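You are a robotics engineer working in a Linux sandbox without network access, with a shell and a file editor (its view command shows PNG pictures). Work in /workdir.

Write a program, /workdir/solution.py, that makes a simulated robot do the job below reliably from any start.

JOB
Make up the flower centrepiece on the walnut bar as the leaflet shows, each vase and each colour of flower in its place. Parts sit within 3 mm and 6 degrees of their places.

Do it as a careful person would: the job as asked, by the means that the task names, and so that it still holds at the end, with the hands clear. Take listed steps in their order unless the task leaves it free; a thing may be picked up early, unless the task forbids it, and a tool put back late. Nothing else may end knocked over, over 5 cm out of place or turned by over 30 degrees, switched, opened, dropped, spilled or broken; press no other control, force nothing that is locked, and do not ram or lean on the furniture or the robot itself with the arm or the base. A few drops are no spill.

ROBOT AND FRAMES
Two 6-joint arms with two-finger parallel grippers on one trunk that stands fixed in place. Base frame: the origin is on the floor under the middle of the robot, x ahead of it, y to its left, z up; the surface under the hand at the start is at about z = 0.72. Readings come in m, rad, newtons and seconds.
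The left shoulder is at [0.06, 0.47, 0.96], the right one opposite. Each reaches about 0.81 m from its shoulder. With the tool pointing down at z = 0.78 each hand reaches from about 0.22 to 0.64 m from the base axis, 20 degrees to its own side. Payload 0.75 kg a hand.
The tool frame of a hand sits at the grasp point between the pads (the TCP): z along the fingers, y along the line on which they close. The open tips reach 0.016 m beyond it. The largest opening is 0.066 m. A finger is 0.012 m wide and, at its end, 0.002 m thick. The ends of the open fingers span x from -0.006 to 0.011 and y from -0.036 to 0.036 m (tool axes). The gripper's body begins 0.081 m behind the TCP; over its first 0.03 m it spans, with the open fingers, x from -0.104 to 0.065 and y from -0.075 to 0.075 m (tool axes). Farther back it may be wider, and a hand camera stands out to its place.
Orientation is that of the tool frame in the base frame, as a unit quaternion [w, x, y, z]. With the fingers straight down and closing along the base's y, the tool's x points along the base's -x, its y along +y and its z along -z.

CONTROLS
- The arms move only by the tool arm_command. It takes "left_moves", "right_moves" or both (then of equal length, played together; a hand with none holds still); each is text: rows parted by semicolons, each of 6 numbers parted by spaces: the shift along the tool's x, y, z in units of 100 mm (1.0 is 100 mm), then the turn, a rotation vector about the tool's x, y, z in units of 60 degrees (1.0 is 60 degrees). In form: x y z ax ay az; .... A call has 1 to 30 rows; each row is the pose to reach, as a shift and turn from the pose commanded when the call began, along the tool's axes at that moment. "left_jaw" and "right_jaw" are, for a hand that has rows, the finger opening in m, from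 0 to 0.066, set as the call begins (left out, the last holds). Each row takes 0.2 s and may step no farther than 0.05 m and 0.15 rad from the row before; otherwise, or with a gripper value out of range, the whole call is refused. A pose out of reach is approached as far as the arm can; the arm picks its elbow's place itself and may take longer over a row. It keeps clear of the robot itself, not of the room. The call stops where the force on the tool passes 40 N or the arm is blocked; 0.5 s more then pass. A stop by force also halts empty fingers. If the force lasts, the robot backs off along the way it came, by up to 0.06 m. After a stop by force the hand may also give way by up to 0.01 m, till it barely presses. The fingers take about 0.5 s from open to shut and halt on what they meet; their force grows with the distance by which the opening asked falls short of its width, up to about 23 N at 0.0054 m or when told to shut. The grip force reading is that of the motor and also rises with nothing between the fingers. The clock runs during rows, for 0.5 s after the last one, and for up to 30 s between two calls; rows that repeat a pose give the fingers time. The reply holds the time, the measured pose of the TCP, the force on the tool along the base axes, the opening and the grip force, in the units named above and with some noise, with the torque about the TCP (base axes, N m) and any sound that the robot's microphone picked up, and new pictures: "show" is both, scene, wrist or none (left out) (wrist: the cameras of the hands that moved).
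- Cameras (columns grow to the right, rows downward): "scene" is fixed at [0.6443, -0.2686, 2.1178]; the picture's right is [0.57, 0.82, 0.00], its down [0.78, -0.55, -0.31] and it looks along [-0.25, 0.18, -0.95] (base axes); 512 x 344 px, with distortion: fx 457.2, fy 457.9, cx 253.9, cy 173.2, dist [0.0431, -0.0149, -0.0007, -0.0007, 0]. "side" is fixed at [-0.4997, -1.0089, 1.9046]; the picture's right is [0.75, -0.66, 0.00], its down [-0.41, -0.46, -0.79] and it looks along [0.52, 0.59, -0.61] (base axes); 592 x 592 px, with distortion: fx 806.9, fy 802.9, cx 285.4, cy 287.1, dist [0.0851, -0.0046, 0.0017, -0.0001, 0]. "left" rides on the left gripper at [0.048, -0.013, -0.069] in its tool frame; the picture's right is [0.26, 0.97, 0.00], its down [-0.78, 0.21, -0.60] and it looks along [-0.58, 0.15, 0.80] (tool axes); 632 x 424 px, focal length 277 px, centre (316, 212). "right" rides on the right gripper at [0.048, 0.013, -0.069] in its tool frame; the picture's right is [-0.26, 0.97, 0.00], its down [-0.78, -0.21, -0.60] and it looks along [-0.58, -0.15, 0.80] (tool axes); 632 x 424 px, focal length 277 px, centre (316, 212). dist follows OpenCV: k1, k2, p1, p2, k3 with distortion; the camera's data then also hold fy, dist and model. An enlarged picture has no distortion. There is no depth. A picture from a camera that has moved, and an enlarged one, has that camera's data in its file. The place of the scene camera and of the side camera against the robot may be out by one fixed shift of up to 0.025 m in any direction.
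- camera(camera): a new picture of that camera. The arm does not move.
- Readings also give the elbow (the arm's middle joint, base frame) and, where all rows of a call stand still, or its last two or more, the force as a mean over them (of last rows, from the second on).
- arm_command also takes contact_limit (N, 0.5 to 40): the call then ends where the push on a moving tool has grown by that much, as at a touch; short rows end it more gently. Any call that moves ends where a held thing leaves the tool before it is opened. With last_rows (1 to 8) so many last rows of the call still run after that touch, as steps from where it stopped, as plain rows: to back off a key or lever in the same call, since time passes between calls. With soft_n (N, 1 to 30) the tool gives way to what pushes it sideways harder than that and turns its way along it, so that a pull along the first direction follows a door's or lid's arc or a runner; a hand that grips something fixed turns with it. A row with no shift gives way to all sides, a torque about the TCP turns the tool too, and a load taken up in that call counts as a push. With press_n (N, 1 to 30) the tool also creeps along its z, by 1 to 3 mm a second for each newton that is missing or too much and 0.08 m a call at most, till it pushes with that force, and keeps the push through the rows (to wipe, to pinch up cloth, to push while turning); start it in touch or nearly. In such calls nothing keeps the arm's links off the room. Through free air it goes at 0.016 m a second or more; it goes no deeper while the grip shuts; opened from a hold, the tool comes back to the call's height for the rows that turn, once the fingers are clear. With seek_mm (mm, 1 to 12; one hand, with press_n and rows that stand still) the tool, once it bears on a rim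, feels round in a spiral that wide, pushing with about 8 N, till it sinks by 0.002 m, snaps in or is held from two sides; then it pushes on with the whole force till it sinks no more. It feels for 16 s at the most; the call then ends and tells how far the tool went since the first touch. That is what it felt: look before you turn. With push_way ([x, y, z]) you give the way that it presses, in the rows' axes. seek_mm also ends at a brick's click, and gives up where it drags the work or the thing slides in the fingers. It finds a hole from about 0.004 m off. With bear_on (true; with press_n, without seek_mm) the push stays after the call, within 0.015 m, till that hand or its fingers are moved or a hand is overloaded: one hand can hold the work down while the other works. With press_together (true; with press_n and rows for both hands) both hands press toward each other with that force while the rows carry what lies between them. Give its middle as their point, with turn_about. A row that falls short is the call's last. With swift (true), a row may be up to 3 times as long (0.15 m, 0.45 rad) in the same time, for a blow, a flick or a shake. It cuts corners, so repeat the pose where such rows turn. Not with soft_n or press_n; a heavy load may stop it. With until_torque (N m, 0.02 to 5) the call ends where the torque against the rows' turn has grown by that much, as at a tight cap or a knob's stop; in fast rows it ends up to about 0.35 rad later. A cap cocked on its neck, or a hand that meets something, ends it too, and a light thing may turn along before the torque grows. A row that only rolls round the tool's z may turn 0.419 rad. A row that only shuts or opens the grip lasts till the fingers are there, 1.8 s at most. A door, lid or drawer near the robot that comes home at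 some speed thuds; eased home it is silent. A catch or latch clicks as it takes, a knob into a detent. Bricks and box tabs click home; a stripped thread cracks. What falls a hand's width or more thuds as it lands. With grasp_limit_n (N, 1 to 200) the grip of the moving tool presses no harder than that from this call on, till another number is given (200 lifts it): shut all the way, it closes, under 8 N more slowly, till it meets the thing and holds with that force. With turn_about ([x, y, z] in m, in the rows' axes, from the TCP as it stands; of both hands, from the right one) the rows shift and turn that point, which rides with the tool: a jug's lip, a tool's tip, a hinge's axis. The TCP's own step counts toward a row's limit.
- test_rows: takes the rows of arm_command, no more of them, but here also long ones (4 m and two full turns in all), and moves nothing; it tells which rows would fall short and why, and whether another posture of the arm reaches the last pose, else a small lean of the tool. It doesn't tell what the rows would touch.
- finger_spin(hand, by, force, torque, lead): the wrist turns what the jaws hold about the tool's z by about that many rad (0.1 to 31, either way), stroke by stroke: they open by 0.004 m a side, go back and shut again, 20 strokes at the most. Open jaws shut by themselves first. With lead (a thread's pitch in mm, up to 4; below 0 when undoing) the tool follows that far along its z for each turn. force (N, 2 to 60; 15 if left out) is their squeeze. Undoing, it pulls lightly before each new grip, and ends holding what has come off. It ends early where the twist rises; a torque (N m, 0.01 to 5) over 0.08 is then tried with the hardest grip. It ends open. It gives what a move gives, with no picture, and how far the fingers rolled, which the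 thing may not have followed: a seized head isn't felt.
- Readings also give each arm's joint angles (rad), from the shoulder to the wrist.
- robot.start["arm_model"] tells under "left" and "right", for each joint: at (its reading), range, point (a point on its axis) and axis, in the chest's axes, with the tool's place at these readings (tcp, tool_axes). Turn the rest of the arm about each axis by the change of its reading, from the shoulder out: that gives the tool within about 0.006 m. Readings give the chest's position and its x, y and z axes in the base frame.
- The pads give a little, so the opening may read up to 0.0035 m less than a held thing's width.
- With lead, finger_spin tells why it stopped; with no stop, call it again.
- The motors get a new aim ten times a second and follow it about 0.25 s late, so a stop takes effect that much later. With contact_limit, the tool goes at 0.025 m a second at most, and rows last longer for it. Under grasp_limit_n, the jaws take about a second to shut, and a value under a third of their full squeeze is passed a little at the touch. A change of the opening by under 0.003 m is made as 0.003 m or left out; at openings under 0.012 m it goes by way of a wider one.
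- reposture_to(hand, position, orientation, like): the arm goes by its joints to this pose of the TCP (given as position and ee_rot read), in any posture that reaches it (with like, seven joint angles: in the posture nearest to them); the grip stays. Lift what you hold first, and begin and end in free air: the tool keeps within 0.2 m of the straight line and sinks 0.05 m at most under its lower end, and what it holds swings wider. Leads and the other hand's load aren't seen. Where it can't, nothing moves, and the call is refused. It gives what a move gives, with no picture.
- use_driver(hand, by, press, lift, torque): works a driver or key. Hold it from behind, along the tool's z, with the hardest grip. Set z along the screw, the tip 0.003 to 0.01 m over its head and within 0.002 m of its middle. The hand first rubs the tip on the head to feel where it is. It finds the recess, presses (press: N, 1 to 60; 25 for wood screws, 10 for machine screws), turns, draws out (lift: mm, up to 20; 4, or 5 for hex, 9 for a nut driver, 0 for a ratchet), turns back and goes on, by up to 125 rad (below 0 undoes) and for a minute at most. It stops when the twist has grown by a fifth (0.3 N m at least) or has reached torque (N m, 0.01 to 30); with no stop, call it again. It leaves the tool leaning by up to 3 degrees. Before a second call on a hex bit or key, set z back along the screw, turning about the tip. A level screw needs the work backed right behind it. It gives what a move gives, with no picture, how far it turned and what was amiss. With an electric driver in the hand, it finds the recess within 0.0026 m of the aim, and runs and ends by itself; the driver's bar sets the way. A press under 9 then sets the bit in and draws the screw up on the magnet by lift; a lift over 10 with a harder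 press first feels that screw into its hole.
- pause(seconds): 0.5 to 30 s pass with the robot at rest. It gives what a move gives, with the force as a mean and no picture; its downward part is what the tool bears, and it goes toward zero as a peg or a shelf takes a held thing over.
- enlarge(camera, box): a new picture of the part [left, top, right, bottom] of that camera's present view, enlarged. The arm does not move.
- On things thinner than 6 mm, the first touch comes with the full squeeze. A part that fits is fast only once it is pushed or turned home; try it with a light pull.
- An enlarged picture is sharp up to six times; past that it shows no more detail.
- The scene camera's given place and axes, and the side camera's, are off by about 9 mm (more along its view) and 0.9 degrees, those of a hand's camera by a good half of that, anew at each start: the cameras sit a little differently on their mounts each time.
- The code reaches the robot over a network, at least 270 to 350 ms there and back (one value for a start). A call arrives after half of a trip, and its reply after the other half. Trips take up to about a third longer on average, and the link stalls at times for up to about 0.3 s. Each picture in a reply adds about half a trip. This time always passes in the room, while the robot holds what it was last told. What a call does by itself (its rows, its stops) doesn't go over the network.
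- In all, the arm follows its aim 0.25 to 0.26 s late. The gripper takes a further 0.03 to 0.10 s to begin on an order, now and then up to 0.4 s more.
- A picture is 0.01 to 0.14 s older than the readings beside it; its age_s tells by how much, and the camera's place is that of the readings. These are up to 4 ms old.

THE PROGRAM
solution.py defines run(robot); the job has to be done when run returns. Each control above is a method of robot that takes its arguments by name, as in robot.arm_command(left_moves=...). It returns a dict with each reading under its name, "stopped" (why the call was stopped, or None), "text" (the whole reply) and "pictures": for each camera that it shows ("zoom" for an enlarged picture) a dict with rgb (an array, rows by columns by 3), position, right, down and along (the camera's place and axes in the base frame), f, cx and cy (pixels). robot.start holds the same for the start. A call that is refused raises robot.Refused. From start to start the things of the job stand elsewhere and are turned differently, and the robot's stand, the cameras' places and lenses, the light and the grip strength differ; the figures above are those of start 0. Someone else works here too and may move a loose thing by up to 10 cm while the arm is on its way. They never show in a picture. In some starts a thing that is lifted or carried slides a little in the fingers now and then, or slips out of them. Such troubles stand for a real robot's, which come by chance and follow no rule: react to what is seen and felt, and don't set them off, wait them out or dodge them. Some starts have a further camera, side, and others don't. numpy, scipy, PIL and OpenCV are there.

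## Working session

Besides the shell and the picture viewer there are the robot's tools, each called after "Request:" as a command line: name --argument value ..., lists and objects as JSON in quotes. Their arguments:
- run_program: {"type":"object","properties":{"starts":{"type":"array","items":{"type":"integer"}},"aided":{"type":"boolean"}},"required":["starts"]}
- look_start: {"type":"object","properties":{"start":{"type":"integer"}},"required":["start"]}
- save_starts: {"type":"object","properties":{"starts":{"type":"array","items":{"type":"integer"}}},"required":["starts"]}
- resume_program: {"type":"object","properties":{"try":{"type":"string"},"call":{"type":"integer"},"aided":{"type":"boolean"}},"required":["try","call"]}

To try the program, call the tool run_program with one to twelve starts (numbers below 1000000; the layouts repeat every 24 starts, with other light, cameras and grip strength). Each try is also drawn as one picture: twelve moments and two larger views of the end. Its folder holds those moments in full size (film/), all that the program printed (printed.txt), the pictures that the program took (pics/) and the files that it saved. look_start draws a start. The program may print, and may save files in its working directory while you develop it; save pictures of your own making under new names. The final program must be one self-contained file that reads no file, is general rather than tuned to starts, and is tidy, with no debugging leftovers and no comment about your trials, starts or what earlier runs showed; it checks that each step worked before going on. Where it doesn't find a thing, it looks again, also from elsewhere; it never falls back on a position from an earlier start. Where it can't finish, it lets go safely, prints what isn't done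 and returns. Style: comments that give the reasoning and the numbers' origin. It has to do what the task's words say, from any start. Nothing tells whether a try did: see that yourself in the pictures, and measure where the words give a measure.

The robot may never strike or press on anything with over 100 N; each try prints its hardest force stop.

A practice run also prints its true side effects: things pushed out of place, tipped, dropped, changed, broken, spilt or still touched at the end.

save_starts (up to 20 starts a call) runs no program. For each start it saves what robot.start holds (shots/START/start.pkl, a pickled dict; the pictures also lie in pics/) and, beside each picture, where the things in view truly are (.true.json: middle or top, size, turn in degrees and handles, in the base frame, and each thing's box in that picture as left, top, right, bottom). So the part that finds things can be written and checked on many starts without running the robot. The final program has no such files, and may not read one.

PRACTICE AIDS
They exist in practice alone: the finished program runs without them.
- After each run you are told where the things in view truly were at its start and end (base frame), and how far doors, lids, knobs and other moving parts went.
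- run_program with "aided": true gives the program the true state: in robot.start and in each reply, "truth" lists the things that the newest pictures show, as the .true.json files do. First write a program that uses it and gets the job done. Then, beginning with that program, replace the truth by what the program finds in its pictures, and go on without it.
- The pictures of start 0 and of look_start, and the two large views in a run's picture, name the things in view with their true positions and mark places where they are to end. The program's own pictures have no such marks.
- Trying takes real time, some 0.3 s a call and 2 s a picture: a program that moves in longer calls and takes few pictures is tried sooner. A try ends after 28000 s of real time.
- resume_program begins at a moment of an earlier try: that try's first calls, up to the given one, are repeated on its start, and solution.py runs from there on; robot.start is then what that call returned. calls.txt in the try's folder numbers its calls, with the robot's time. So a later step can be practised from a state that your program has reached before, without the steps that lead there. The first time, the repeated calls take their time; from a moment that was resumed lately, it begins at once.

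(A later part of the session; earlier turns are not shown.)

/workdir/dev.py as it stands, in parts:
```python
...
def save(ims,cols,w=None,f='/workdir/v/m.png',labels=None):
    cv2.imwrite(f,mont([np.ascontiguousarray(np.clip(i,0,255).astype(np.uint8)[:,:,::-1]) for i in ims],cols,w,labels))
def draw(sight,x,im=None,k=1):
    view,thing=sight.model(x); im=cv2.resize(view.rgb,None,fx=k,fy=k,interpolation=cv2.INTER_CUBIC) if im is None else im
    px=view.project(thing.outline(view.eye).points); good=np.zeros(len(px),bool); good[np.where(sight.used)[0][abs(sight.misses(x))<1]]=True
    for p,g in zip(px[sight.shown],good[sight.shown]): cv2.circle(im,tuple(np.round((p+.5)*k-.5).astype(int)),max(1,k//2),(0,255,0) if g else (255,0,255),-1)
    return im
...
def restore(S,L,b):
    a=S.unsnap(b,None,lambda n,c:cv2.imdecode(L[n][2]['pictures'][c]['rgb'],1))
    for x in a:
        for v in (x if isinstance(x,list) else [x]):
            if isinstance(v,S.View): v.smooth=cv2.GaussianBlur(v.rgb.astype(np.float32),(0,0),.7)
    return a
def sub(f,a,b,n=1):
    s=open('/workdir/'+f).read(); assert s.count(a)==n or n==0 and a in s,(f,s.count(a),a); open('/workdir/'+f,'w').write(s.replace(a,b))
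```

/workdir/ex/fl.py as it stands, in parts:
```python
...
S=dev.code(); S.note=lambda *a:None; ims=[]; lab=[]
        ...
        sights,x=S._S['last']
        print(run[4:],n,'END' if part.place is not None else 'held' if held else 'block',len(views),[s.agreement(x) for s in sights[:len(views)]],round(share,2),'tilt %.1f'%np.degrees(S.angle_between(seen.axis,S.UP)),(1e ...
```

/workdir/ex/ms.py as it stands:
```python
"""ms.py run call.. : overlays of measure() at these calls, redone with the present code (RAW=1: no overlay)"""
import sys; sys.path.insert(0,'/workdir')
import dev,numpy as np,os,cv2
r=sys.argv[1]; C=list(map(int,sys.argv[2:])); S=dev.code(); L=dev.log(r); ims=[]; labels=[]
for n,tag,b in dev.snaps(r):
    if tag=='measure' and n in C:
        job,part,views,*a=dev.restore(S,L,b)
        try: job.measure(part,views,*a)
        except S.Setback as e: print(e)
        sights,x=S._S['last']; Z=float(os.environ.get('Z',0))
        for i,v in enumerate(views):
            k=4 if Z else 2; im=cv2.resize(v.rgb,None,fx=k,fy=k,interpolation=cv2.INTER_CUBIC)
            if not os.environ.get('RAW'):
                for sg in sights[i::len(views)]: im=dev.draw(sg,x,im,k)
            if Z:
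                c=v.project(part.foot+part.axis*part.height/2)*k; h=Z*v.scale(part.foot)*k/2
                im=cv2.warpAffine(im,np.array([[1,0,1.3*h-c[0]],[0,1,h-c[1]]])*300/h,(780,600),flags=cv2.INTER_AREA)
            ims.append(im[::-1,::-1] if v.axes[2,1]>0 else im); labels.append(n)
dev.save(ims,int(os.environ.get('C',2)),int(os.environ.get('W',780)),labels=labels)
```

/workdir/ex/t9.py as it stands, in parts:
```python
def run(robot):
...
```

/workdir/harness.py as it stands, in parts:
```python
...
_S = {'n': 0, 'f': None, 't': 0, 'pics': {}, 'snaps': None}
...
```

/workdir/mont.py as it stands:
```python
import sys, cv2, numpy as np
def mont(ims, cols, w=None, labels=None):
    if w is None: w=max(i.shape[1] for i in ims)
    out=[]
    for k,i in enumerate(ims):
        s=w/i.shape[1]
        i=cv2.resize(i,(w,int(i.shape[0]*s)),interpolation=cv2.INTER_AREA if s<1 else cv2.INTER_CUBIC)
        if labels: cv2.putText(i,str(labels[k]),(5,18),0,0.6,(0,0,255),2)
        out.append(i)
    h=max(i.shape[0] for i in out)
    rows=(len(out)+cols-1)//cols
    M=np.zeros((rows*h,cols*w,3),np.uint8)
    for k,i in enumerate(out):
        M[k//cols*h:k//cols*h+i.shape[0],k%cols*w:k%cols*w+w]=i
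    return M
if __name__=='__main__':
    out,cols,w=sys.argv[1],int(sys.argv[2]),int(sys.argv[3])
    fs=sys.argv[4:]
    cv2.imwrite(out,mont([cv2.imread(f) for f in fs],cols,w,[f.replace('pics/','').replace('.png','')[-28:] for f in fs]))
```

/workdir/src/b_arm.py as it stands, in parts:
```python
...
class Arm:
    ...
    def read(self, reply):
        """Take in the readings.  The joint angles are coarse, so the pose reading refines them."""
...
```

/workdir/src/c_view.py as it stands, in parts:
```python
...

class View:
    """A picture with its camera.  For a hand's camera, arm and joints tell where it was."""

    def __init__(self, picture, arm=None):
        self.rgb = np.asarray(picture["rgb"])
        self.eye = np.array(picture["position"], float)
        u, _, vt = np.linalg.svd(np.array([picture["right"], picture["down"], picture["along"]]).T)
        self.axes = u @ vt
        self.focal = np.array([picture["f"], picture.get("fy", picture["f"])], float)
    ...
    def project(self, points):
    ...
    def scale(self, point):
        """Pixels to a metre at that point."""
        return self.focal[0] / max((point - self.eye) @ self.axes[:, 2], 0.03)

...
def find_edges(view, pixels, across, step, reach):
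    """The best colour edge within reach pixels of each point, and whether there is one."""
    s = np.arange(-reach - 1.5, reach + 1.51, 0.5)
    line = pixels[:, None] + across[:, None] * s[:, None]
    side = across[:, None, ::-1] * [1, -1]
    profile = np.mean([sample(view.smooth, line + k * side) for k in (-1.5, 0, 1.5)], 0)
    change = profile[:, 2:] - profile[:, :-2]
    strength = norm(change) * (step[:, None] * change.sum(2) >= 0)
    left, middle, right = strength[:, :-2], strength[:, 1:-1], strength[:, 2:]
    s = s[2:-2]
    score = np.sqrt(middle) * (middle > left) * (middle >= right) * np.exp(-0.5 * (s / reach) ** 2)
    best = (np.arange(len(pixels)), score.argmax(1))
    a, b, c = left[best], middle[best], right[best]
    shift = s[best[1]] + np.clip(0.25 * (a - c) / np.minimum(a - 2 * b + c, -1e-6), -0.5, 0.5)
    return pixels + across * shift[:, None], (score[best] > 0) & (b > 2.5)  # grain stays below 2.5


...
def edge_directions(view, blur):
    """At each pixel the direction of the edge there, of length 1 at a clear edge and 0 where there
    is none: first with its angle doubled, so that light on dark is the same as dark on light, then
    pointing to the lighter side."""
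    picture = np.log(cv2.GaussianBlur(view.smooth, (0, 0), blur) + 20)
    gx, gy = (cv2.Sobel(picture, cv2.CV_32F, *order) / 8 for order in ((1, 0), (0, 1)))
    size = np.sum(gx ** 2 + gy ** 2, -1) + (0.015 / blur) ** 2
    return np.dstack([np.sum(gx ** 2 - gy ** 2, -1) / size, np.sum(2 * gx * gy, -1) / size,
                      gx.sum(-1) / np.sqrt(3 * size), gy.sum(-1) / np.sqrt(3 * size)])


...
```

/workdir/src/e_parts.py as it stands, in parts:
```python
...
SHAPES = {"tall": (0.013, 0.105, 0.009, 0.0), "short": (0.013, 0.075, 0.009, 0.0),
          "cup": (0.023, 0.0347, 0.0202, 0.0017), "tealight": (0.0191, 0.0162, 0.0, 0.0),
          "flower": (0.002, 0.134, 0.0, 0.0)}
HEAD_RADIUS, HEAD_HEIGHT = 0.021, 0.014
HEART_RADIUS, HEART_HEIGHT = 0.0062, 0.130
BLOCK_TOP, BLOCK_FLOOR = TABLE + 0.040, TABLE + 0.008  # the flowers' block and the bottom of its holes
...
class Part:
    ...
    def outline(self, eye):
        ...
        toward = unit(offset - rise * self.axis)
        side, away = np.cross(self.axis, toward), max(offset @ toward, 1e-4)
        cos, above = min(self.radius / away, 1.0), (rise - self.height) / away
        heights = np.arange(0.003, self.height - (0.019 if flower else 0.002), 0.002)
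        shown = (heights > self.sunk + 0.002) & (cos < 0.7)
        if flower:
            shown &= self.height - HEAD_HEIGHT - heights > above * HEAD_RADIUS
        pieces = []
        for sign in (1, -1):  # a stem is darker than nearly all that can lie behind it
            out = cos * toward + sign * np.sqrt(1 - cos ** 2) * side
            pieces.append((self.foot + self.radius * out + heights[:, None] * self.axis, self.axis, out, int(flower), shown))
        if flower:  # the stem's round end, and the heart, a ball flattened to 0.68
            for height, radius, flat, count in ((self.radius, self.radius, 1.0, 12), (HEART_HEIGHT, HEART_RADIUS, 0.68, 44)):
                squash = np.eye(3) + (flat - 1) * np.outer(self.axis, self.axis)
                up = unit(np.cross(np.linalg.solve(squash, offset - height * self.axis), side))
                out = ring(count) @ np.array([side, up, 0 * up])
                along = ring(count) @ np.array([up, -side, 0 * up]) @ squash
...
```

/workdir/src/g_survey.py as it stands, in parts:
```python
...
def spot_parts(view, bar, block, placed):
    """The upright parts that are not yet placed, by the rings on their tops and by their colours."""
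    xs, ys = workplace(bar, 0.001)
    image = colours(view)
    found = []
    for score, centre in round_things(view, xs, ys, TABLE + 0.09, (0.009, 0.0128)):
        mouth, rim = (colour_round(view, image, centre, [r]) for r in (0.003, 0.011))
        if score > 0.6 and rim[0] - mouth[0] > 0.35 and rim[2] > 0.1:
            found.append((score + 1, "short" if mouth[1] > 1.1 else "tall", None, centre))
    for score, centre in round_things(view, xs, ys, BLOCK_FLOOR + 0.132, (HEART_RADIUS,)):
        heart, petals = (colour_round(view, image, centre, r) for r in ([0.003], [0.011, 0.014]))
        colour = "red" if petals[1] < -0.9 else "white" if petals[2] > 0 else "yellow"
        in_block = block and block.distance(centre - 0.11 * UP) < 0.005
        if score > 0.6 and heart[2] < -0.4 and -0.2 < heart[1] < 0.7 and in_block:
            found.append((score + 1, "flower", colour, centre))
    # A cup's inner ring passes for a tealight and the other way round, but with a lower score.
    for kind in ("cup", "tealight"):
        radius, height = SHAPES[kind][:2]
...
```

```bash
cd /workdir && python3 - <<'E'
from dev import sub
sub('dev.py',"    for x in a:\n","    for p in a[0].parts+[x for x in a if isinstance(x,S.Part)]:\n        p.radius,p.height,p.mouth,p.chamfer=S.SHAPES[p.kind]; p.__dict__.setdefault('seated',p.place is not None)\n    for x in a:\n")
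open('dev.py','a').write('''def crops(S,part,views,Z,size=(600,460),raw=False):
    sights,x=S._S['last']; ims=[]
    for i,v in enumerate(views):
        k=4; im=cv2.resize(v.rgb,None,fx=k,fy=k,interpolation=cv2.INTER_CUBIC)
        if not raw:
            for sg in sights[i::len(views)]: im=draw(sg,x,im,k)
        c=v.project(part.foot+part.axis*(part.height+part.sunk)/2)*k; h=Z*v.scale(part.middle)*k/2; g=size[1]/2/h
        im=cv2.warpAffine(im,np.array([[g,0,size[0]/2-g*c[0]],[0,g,size[1]/2-g*c[1]]]),size,flags=cv2.INTER_AREA)
        ims.append(im[::-1,::-1] if v.axes[2,1]>0 else im)
    return ims
''')
s=open('ex/fl.py').read()
s=s.replace("        print(run[4:]","        if (run[9:],n) in [('3',216),('3',218),('3',226),('3',243),('4',164),('4',215),('3',269)]: c=dev.crops(S,seen,views,.11,(400,400))[:1+(n==269)]; ims+=c; lab+=[n]*len(c)\n        0 and print(run[4:]")
s+="dev.save(ims,4,400,labels=lab)\n"
open('ex/fl.py','w').write(s)
E
python3 ex/ms.py 018_start7 217 220 236 57 59 71; python3 ex/fl.py
```

```text
[0 0s] measure cup [[110, 144]] [ 1.6  0.  -0.5  0.3  0.3]
[0 0s] measure cup [[114, 144]] [ 1.5 -1.5 -0.   0.1  0.1]
[0 0s] measure cup [[51, 72], [58, 63], [131, 140], [155, 160]] [  0.1   0.2   0.4  -6.7 -17.3  -0.4   0.2  -1.2]
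[0 0s] measure cup [[55, 72], [59, 63], [133, 142], [155, 160]] [  0.1   0.   -0.7  24.3 -62.3   0.    0.   -0.2]
[0 0s] measure tealight [[68, 77]] [0.7 2.4 0.4 0.2 0.3]
[0 0s] measure tealight [[75, 78]] [-2.9 -4.7  0.5  0.1 -0. ]
[0 0s] measure tealight [[34, 39], [32, 37], [143, 150], [157, 163]] [  0.5  -0.1  -0.7  33.2 -24.6   0.1  -0.3  -0.3]
```

View /workdir/v/m.png

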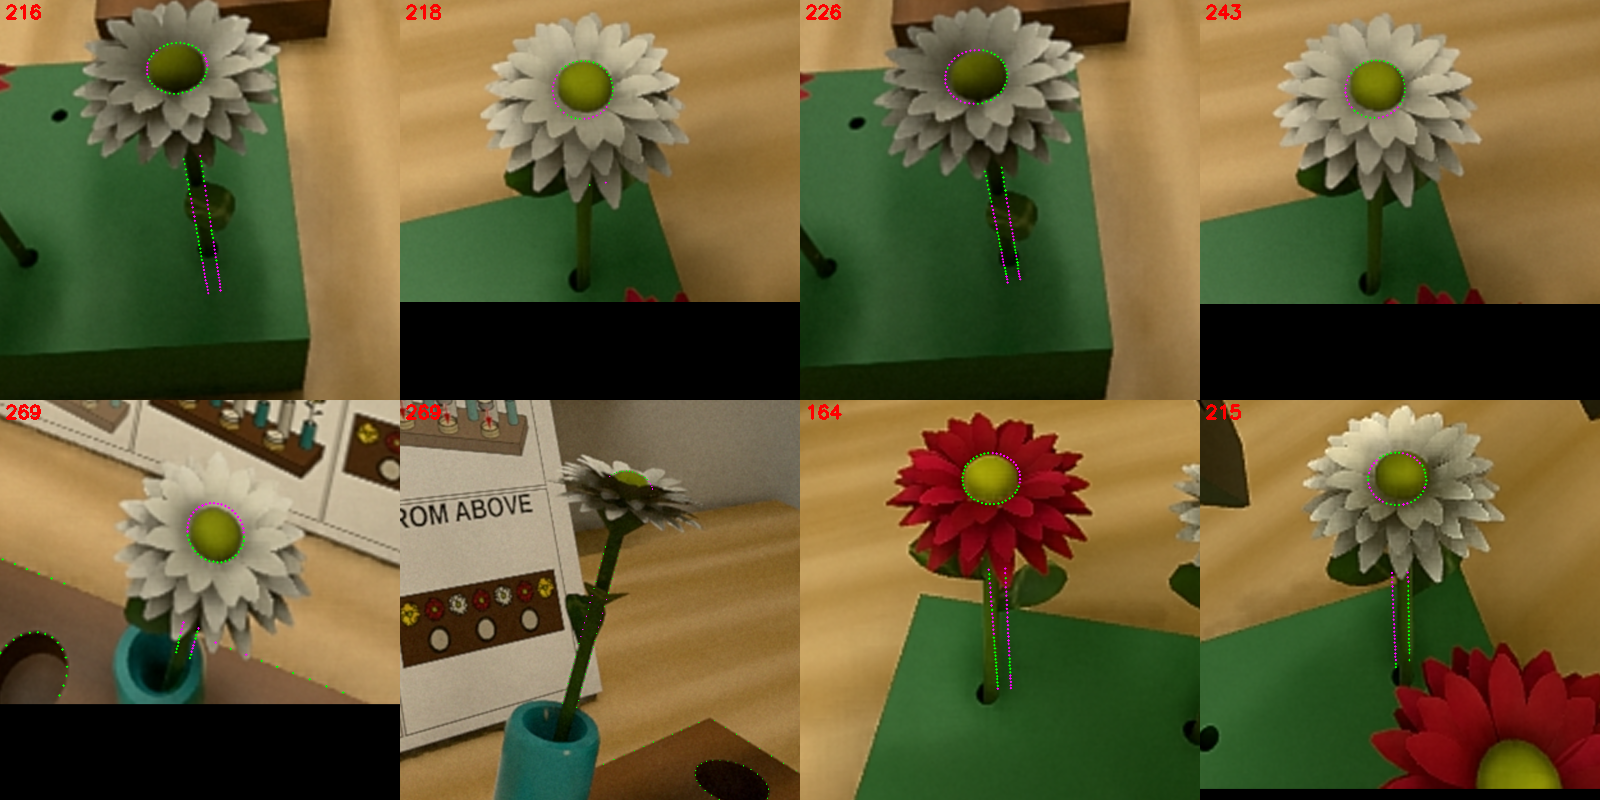

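```bash
cd /workdir && python3 - <<'E'
from dev import sub
sub('src/c_view.py','(step[:, None] * change.sum(2) >= 0)','(step[:, None] * (change @ LIGHTER) >= 0)')
sub('src/c_view.py','gx.sum(-1) / np.sqrt(3 * size), gy.sum(-1) / np.sqrt(3 * size)])','gx @ LIGHTER / np.sqrt(size), gy @ LIGHTER / np.sqrt(size)])')
sub('src/c_view.py','class View:','''# Which side of an edge is the lighter is judged mostly by blue, of which the olive stems have
# less than anything behind them, even the green block.
LIGHTER = np.array([0.15, 0.15, 0.95], np.float32)


class View:''')
sub('src/e_parts.py','HEART_RADIUS, HEART_HEIGHT = 0.0062, 0.130','HEART_RADIUS, HEART_HEIGHT = 0.0057, 0.130')
sub('src/e_parts.py','  # a stem is darker than nearly all that can lie behind it','')
sub('src/g_survey.py','(HEART_RADIUS,)','(HEART_RADIUS + 0.0005,)')
s=open('ex/fl.py').read().replace("0 and print(run[4:]","print(run[9:]"); open('ex/fl.py','w').write(s)
E
python3 ex/fl.py | grep -v held
```

```text
3 177 block 1 [(103, 108)] 0.95 tilt 4.2 [5.8 6.1 0.3] 0.3s
3 179 block 2 [(56, 67), (99, 110)] 0.88 tilt 3.4 [-1.2 -0.   0.1] 0.5s
3 207 END 2 [(44, 50), (65, 66)] 0.94 tilt 8.1 [-3.4 -0.7 -7.6] 0.4s
3 216 block 1 [(75, 110)] 0.68 tilt 2.2 [-10.5  -9.8  -0.1] 0.2s
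3 218 block 2 [(45, 46), (76, 110)] 0.78 tilt 1.4 [ 4.5 -2.2 -0.3] 0.4s
3 226 block 1 [(73, 110)] 0.66 tilt 2.1 [-10.6  -5.8  -0. ] 0.2s
3 228 block 2 [(46, 49), (79, 108)] 0.8 tilt 2.4 [ 3.8  5.4 -0.2] 0.4s
3 241 block 1 [(79, 112)] 0.71 tilt 2.9 [-10.9 -11.6   0.1] 0.2s
3 243 block 2 [(45, 45), (80, 108)] 0.82 tilt 2.4 [ 1.   6.4 -0.2] 0.4s
3 269 END 2 [(59, 64), (55, 66)] 0.88 tilt 7.9 [-1.2  3.6 -7.7] 0.4s
4 157 block 1 [(100, 108)] 0.93 tilt 4.3 [10.3  5.7  0.4] 0.3s
4 164 block 1 [(99, 108)] 0.92 tilt 4.4 [10.8  5.3  0.3] 0.3s
4 170 block 1 [(101, 108)] 0.94 tilt 4.0 [9.  5.  0.3] 0.3s
4 172 block 2 [(66, 73), (103, 108)] 0.93 tilt 3.0 [ 0.9 -1.1  0.6] 0.5s
4 206 END 2 [(53, 57), (60, 64)] 0.93 tilt 8.5 [ 3.8 -2.4 -7.9] 0.5s
4 213 block 1 [(93, 104)] 0.89 tilt 4.1 [6.3 4.4 0.3] 0.2s
4 215 block 2 [(73, 91), (93, 106)] 0.84 tilt 3.5 [8.  0.4 0.3] 0.5s
4 242 END 2 [(44, 44), (57, 62)] 0.95 tilt 7.3 [ 1.1  3.  -8.1] 0.5s
20 148 block 1 [(106, 110)] 0.96 tilt 4.3 [7.4 5.6 0.2] 0.3s
20 150 block 2 [(68, 78), (104, 112)] 0.91 tilt 3.4 [-0.8 -0.1  0. ] 0.6s
20 180 END 2 [(49, 56), (60, 64)] 0.91 tilt 8.1 [-0.1 -4.4 -7.4] 0.4s
20 189 block 1 [(97, 110)] 0.88 tilt 3.1 [ 2.1  7.6 -0.2] 0.2s
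20 191 block 2 [(69, 74), (96, 110)] 0.9 tilt 3.6 [ 3.8  3.  -0.3] 0.5s
20 223 END 2 [(77, 80), (57, 66)] 0.92 tilt 8.5 [-1.2 -4.  -7.6] 0.5s
```

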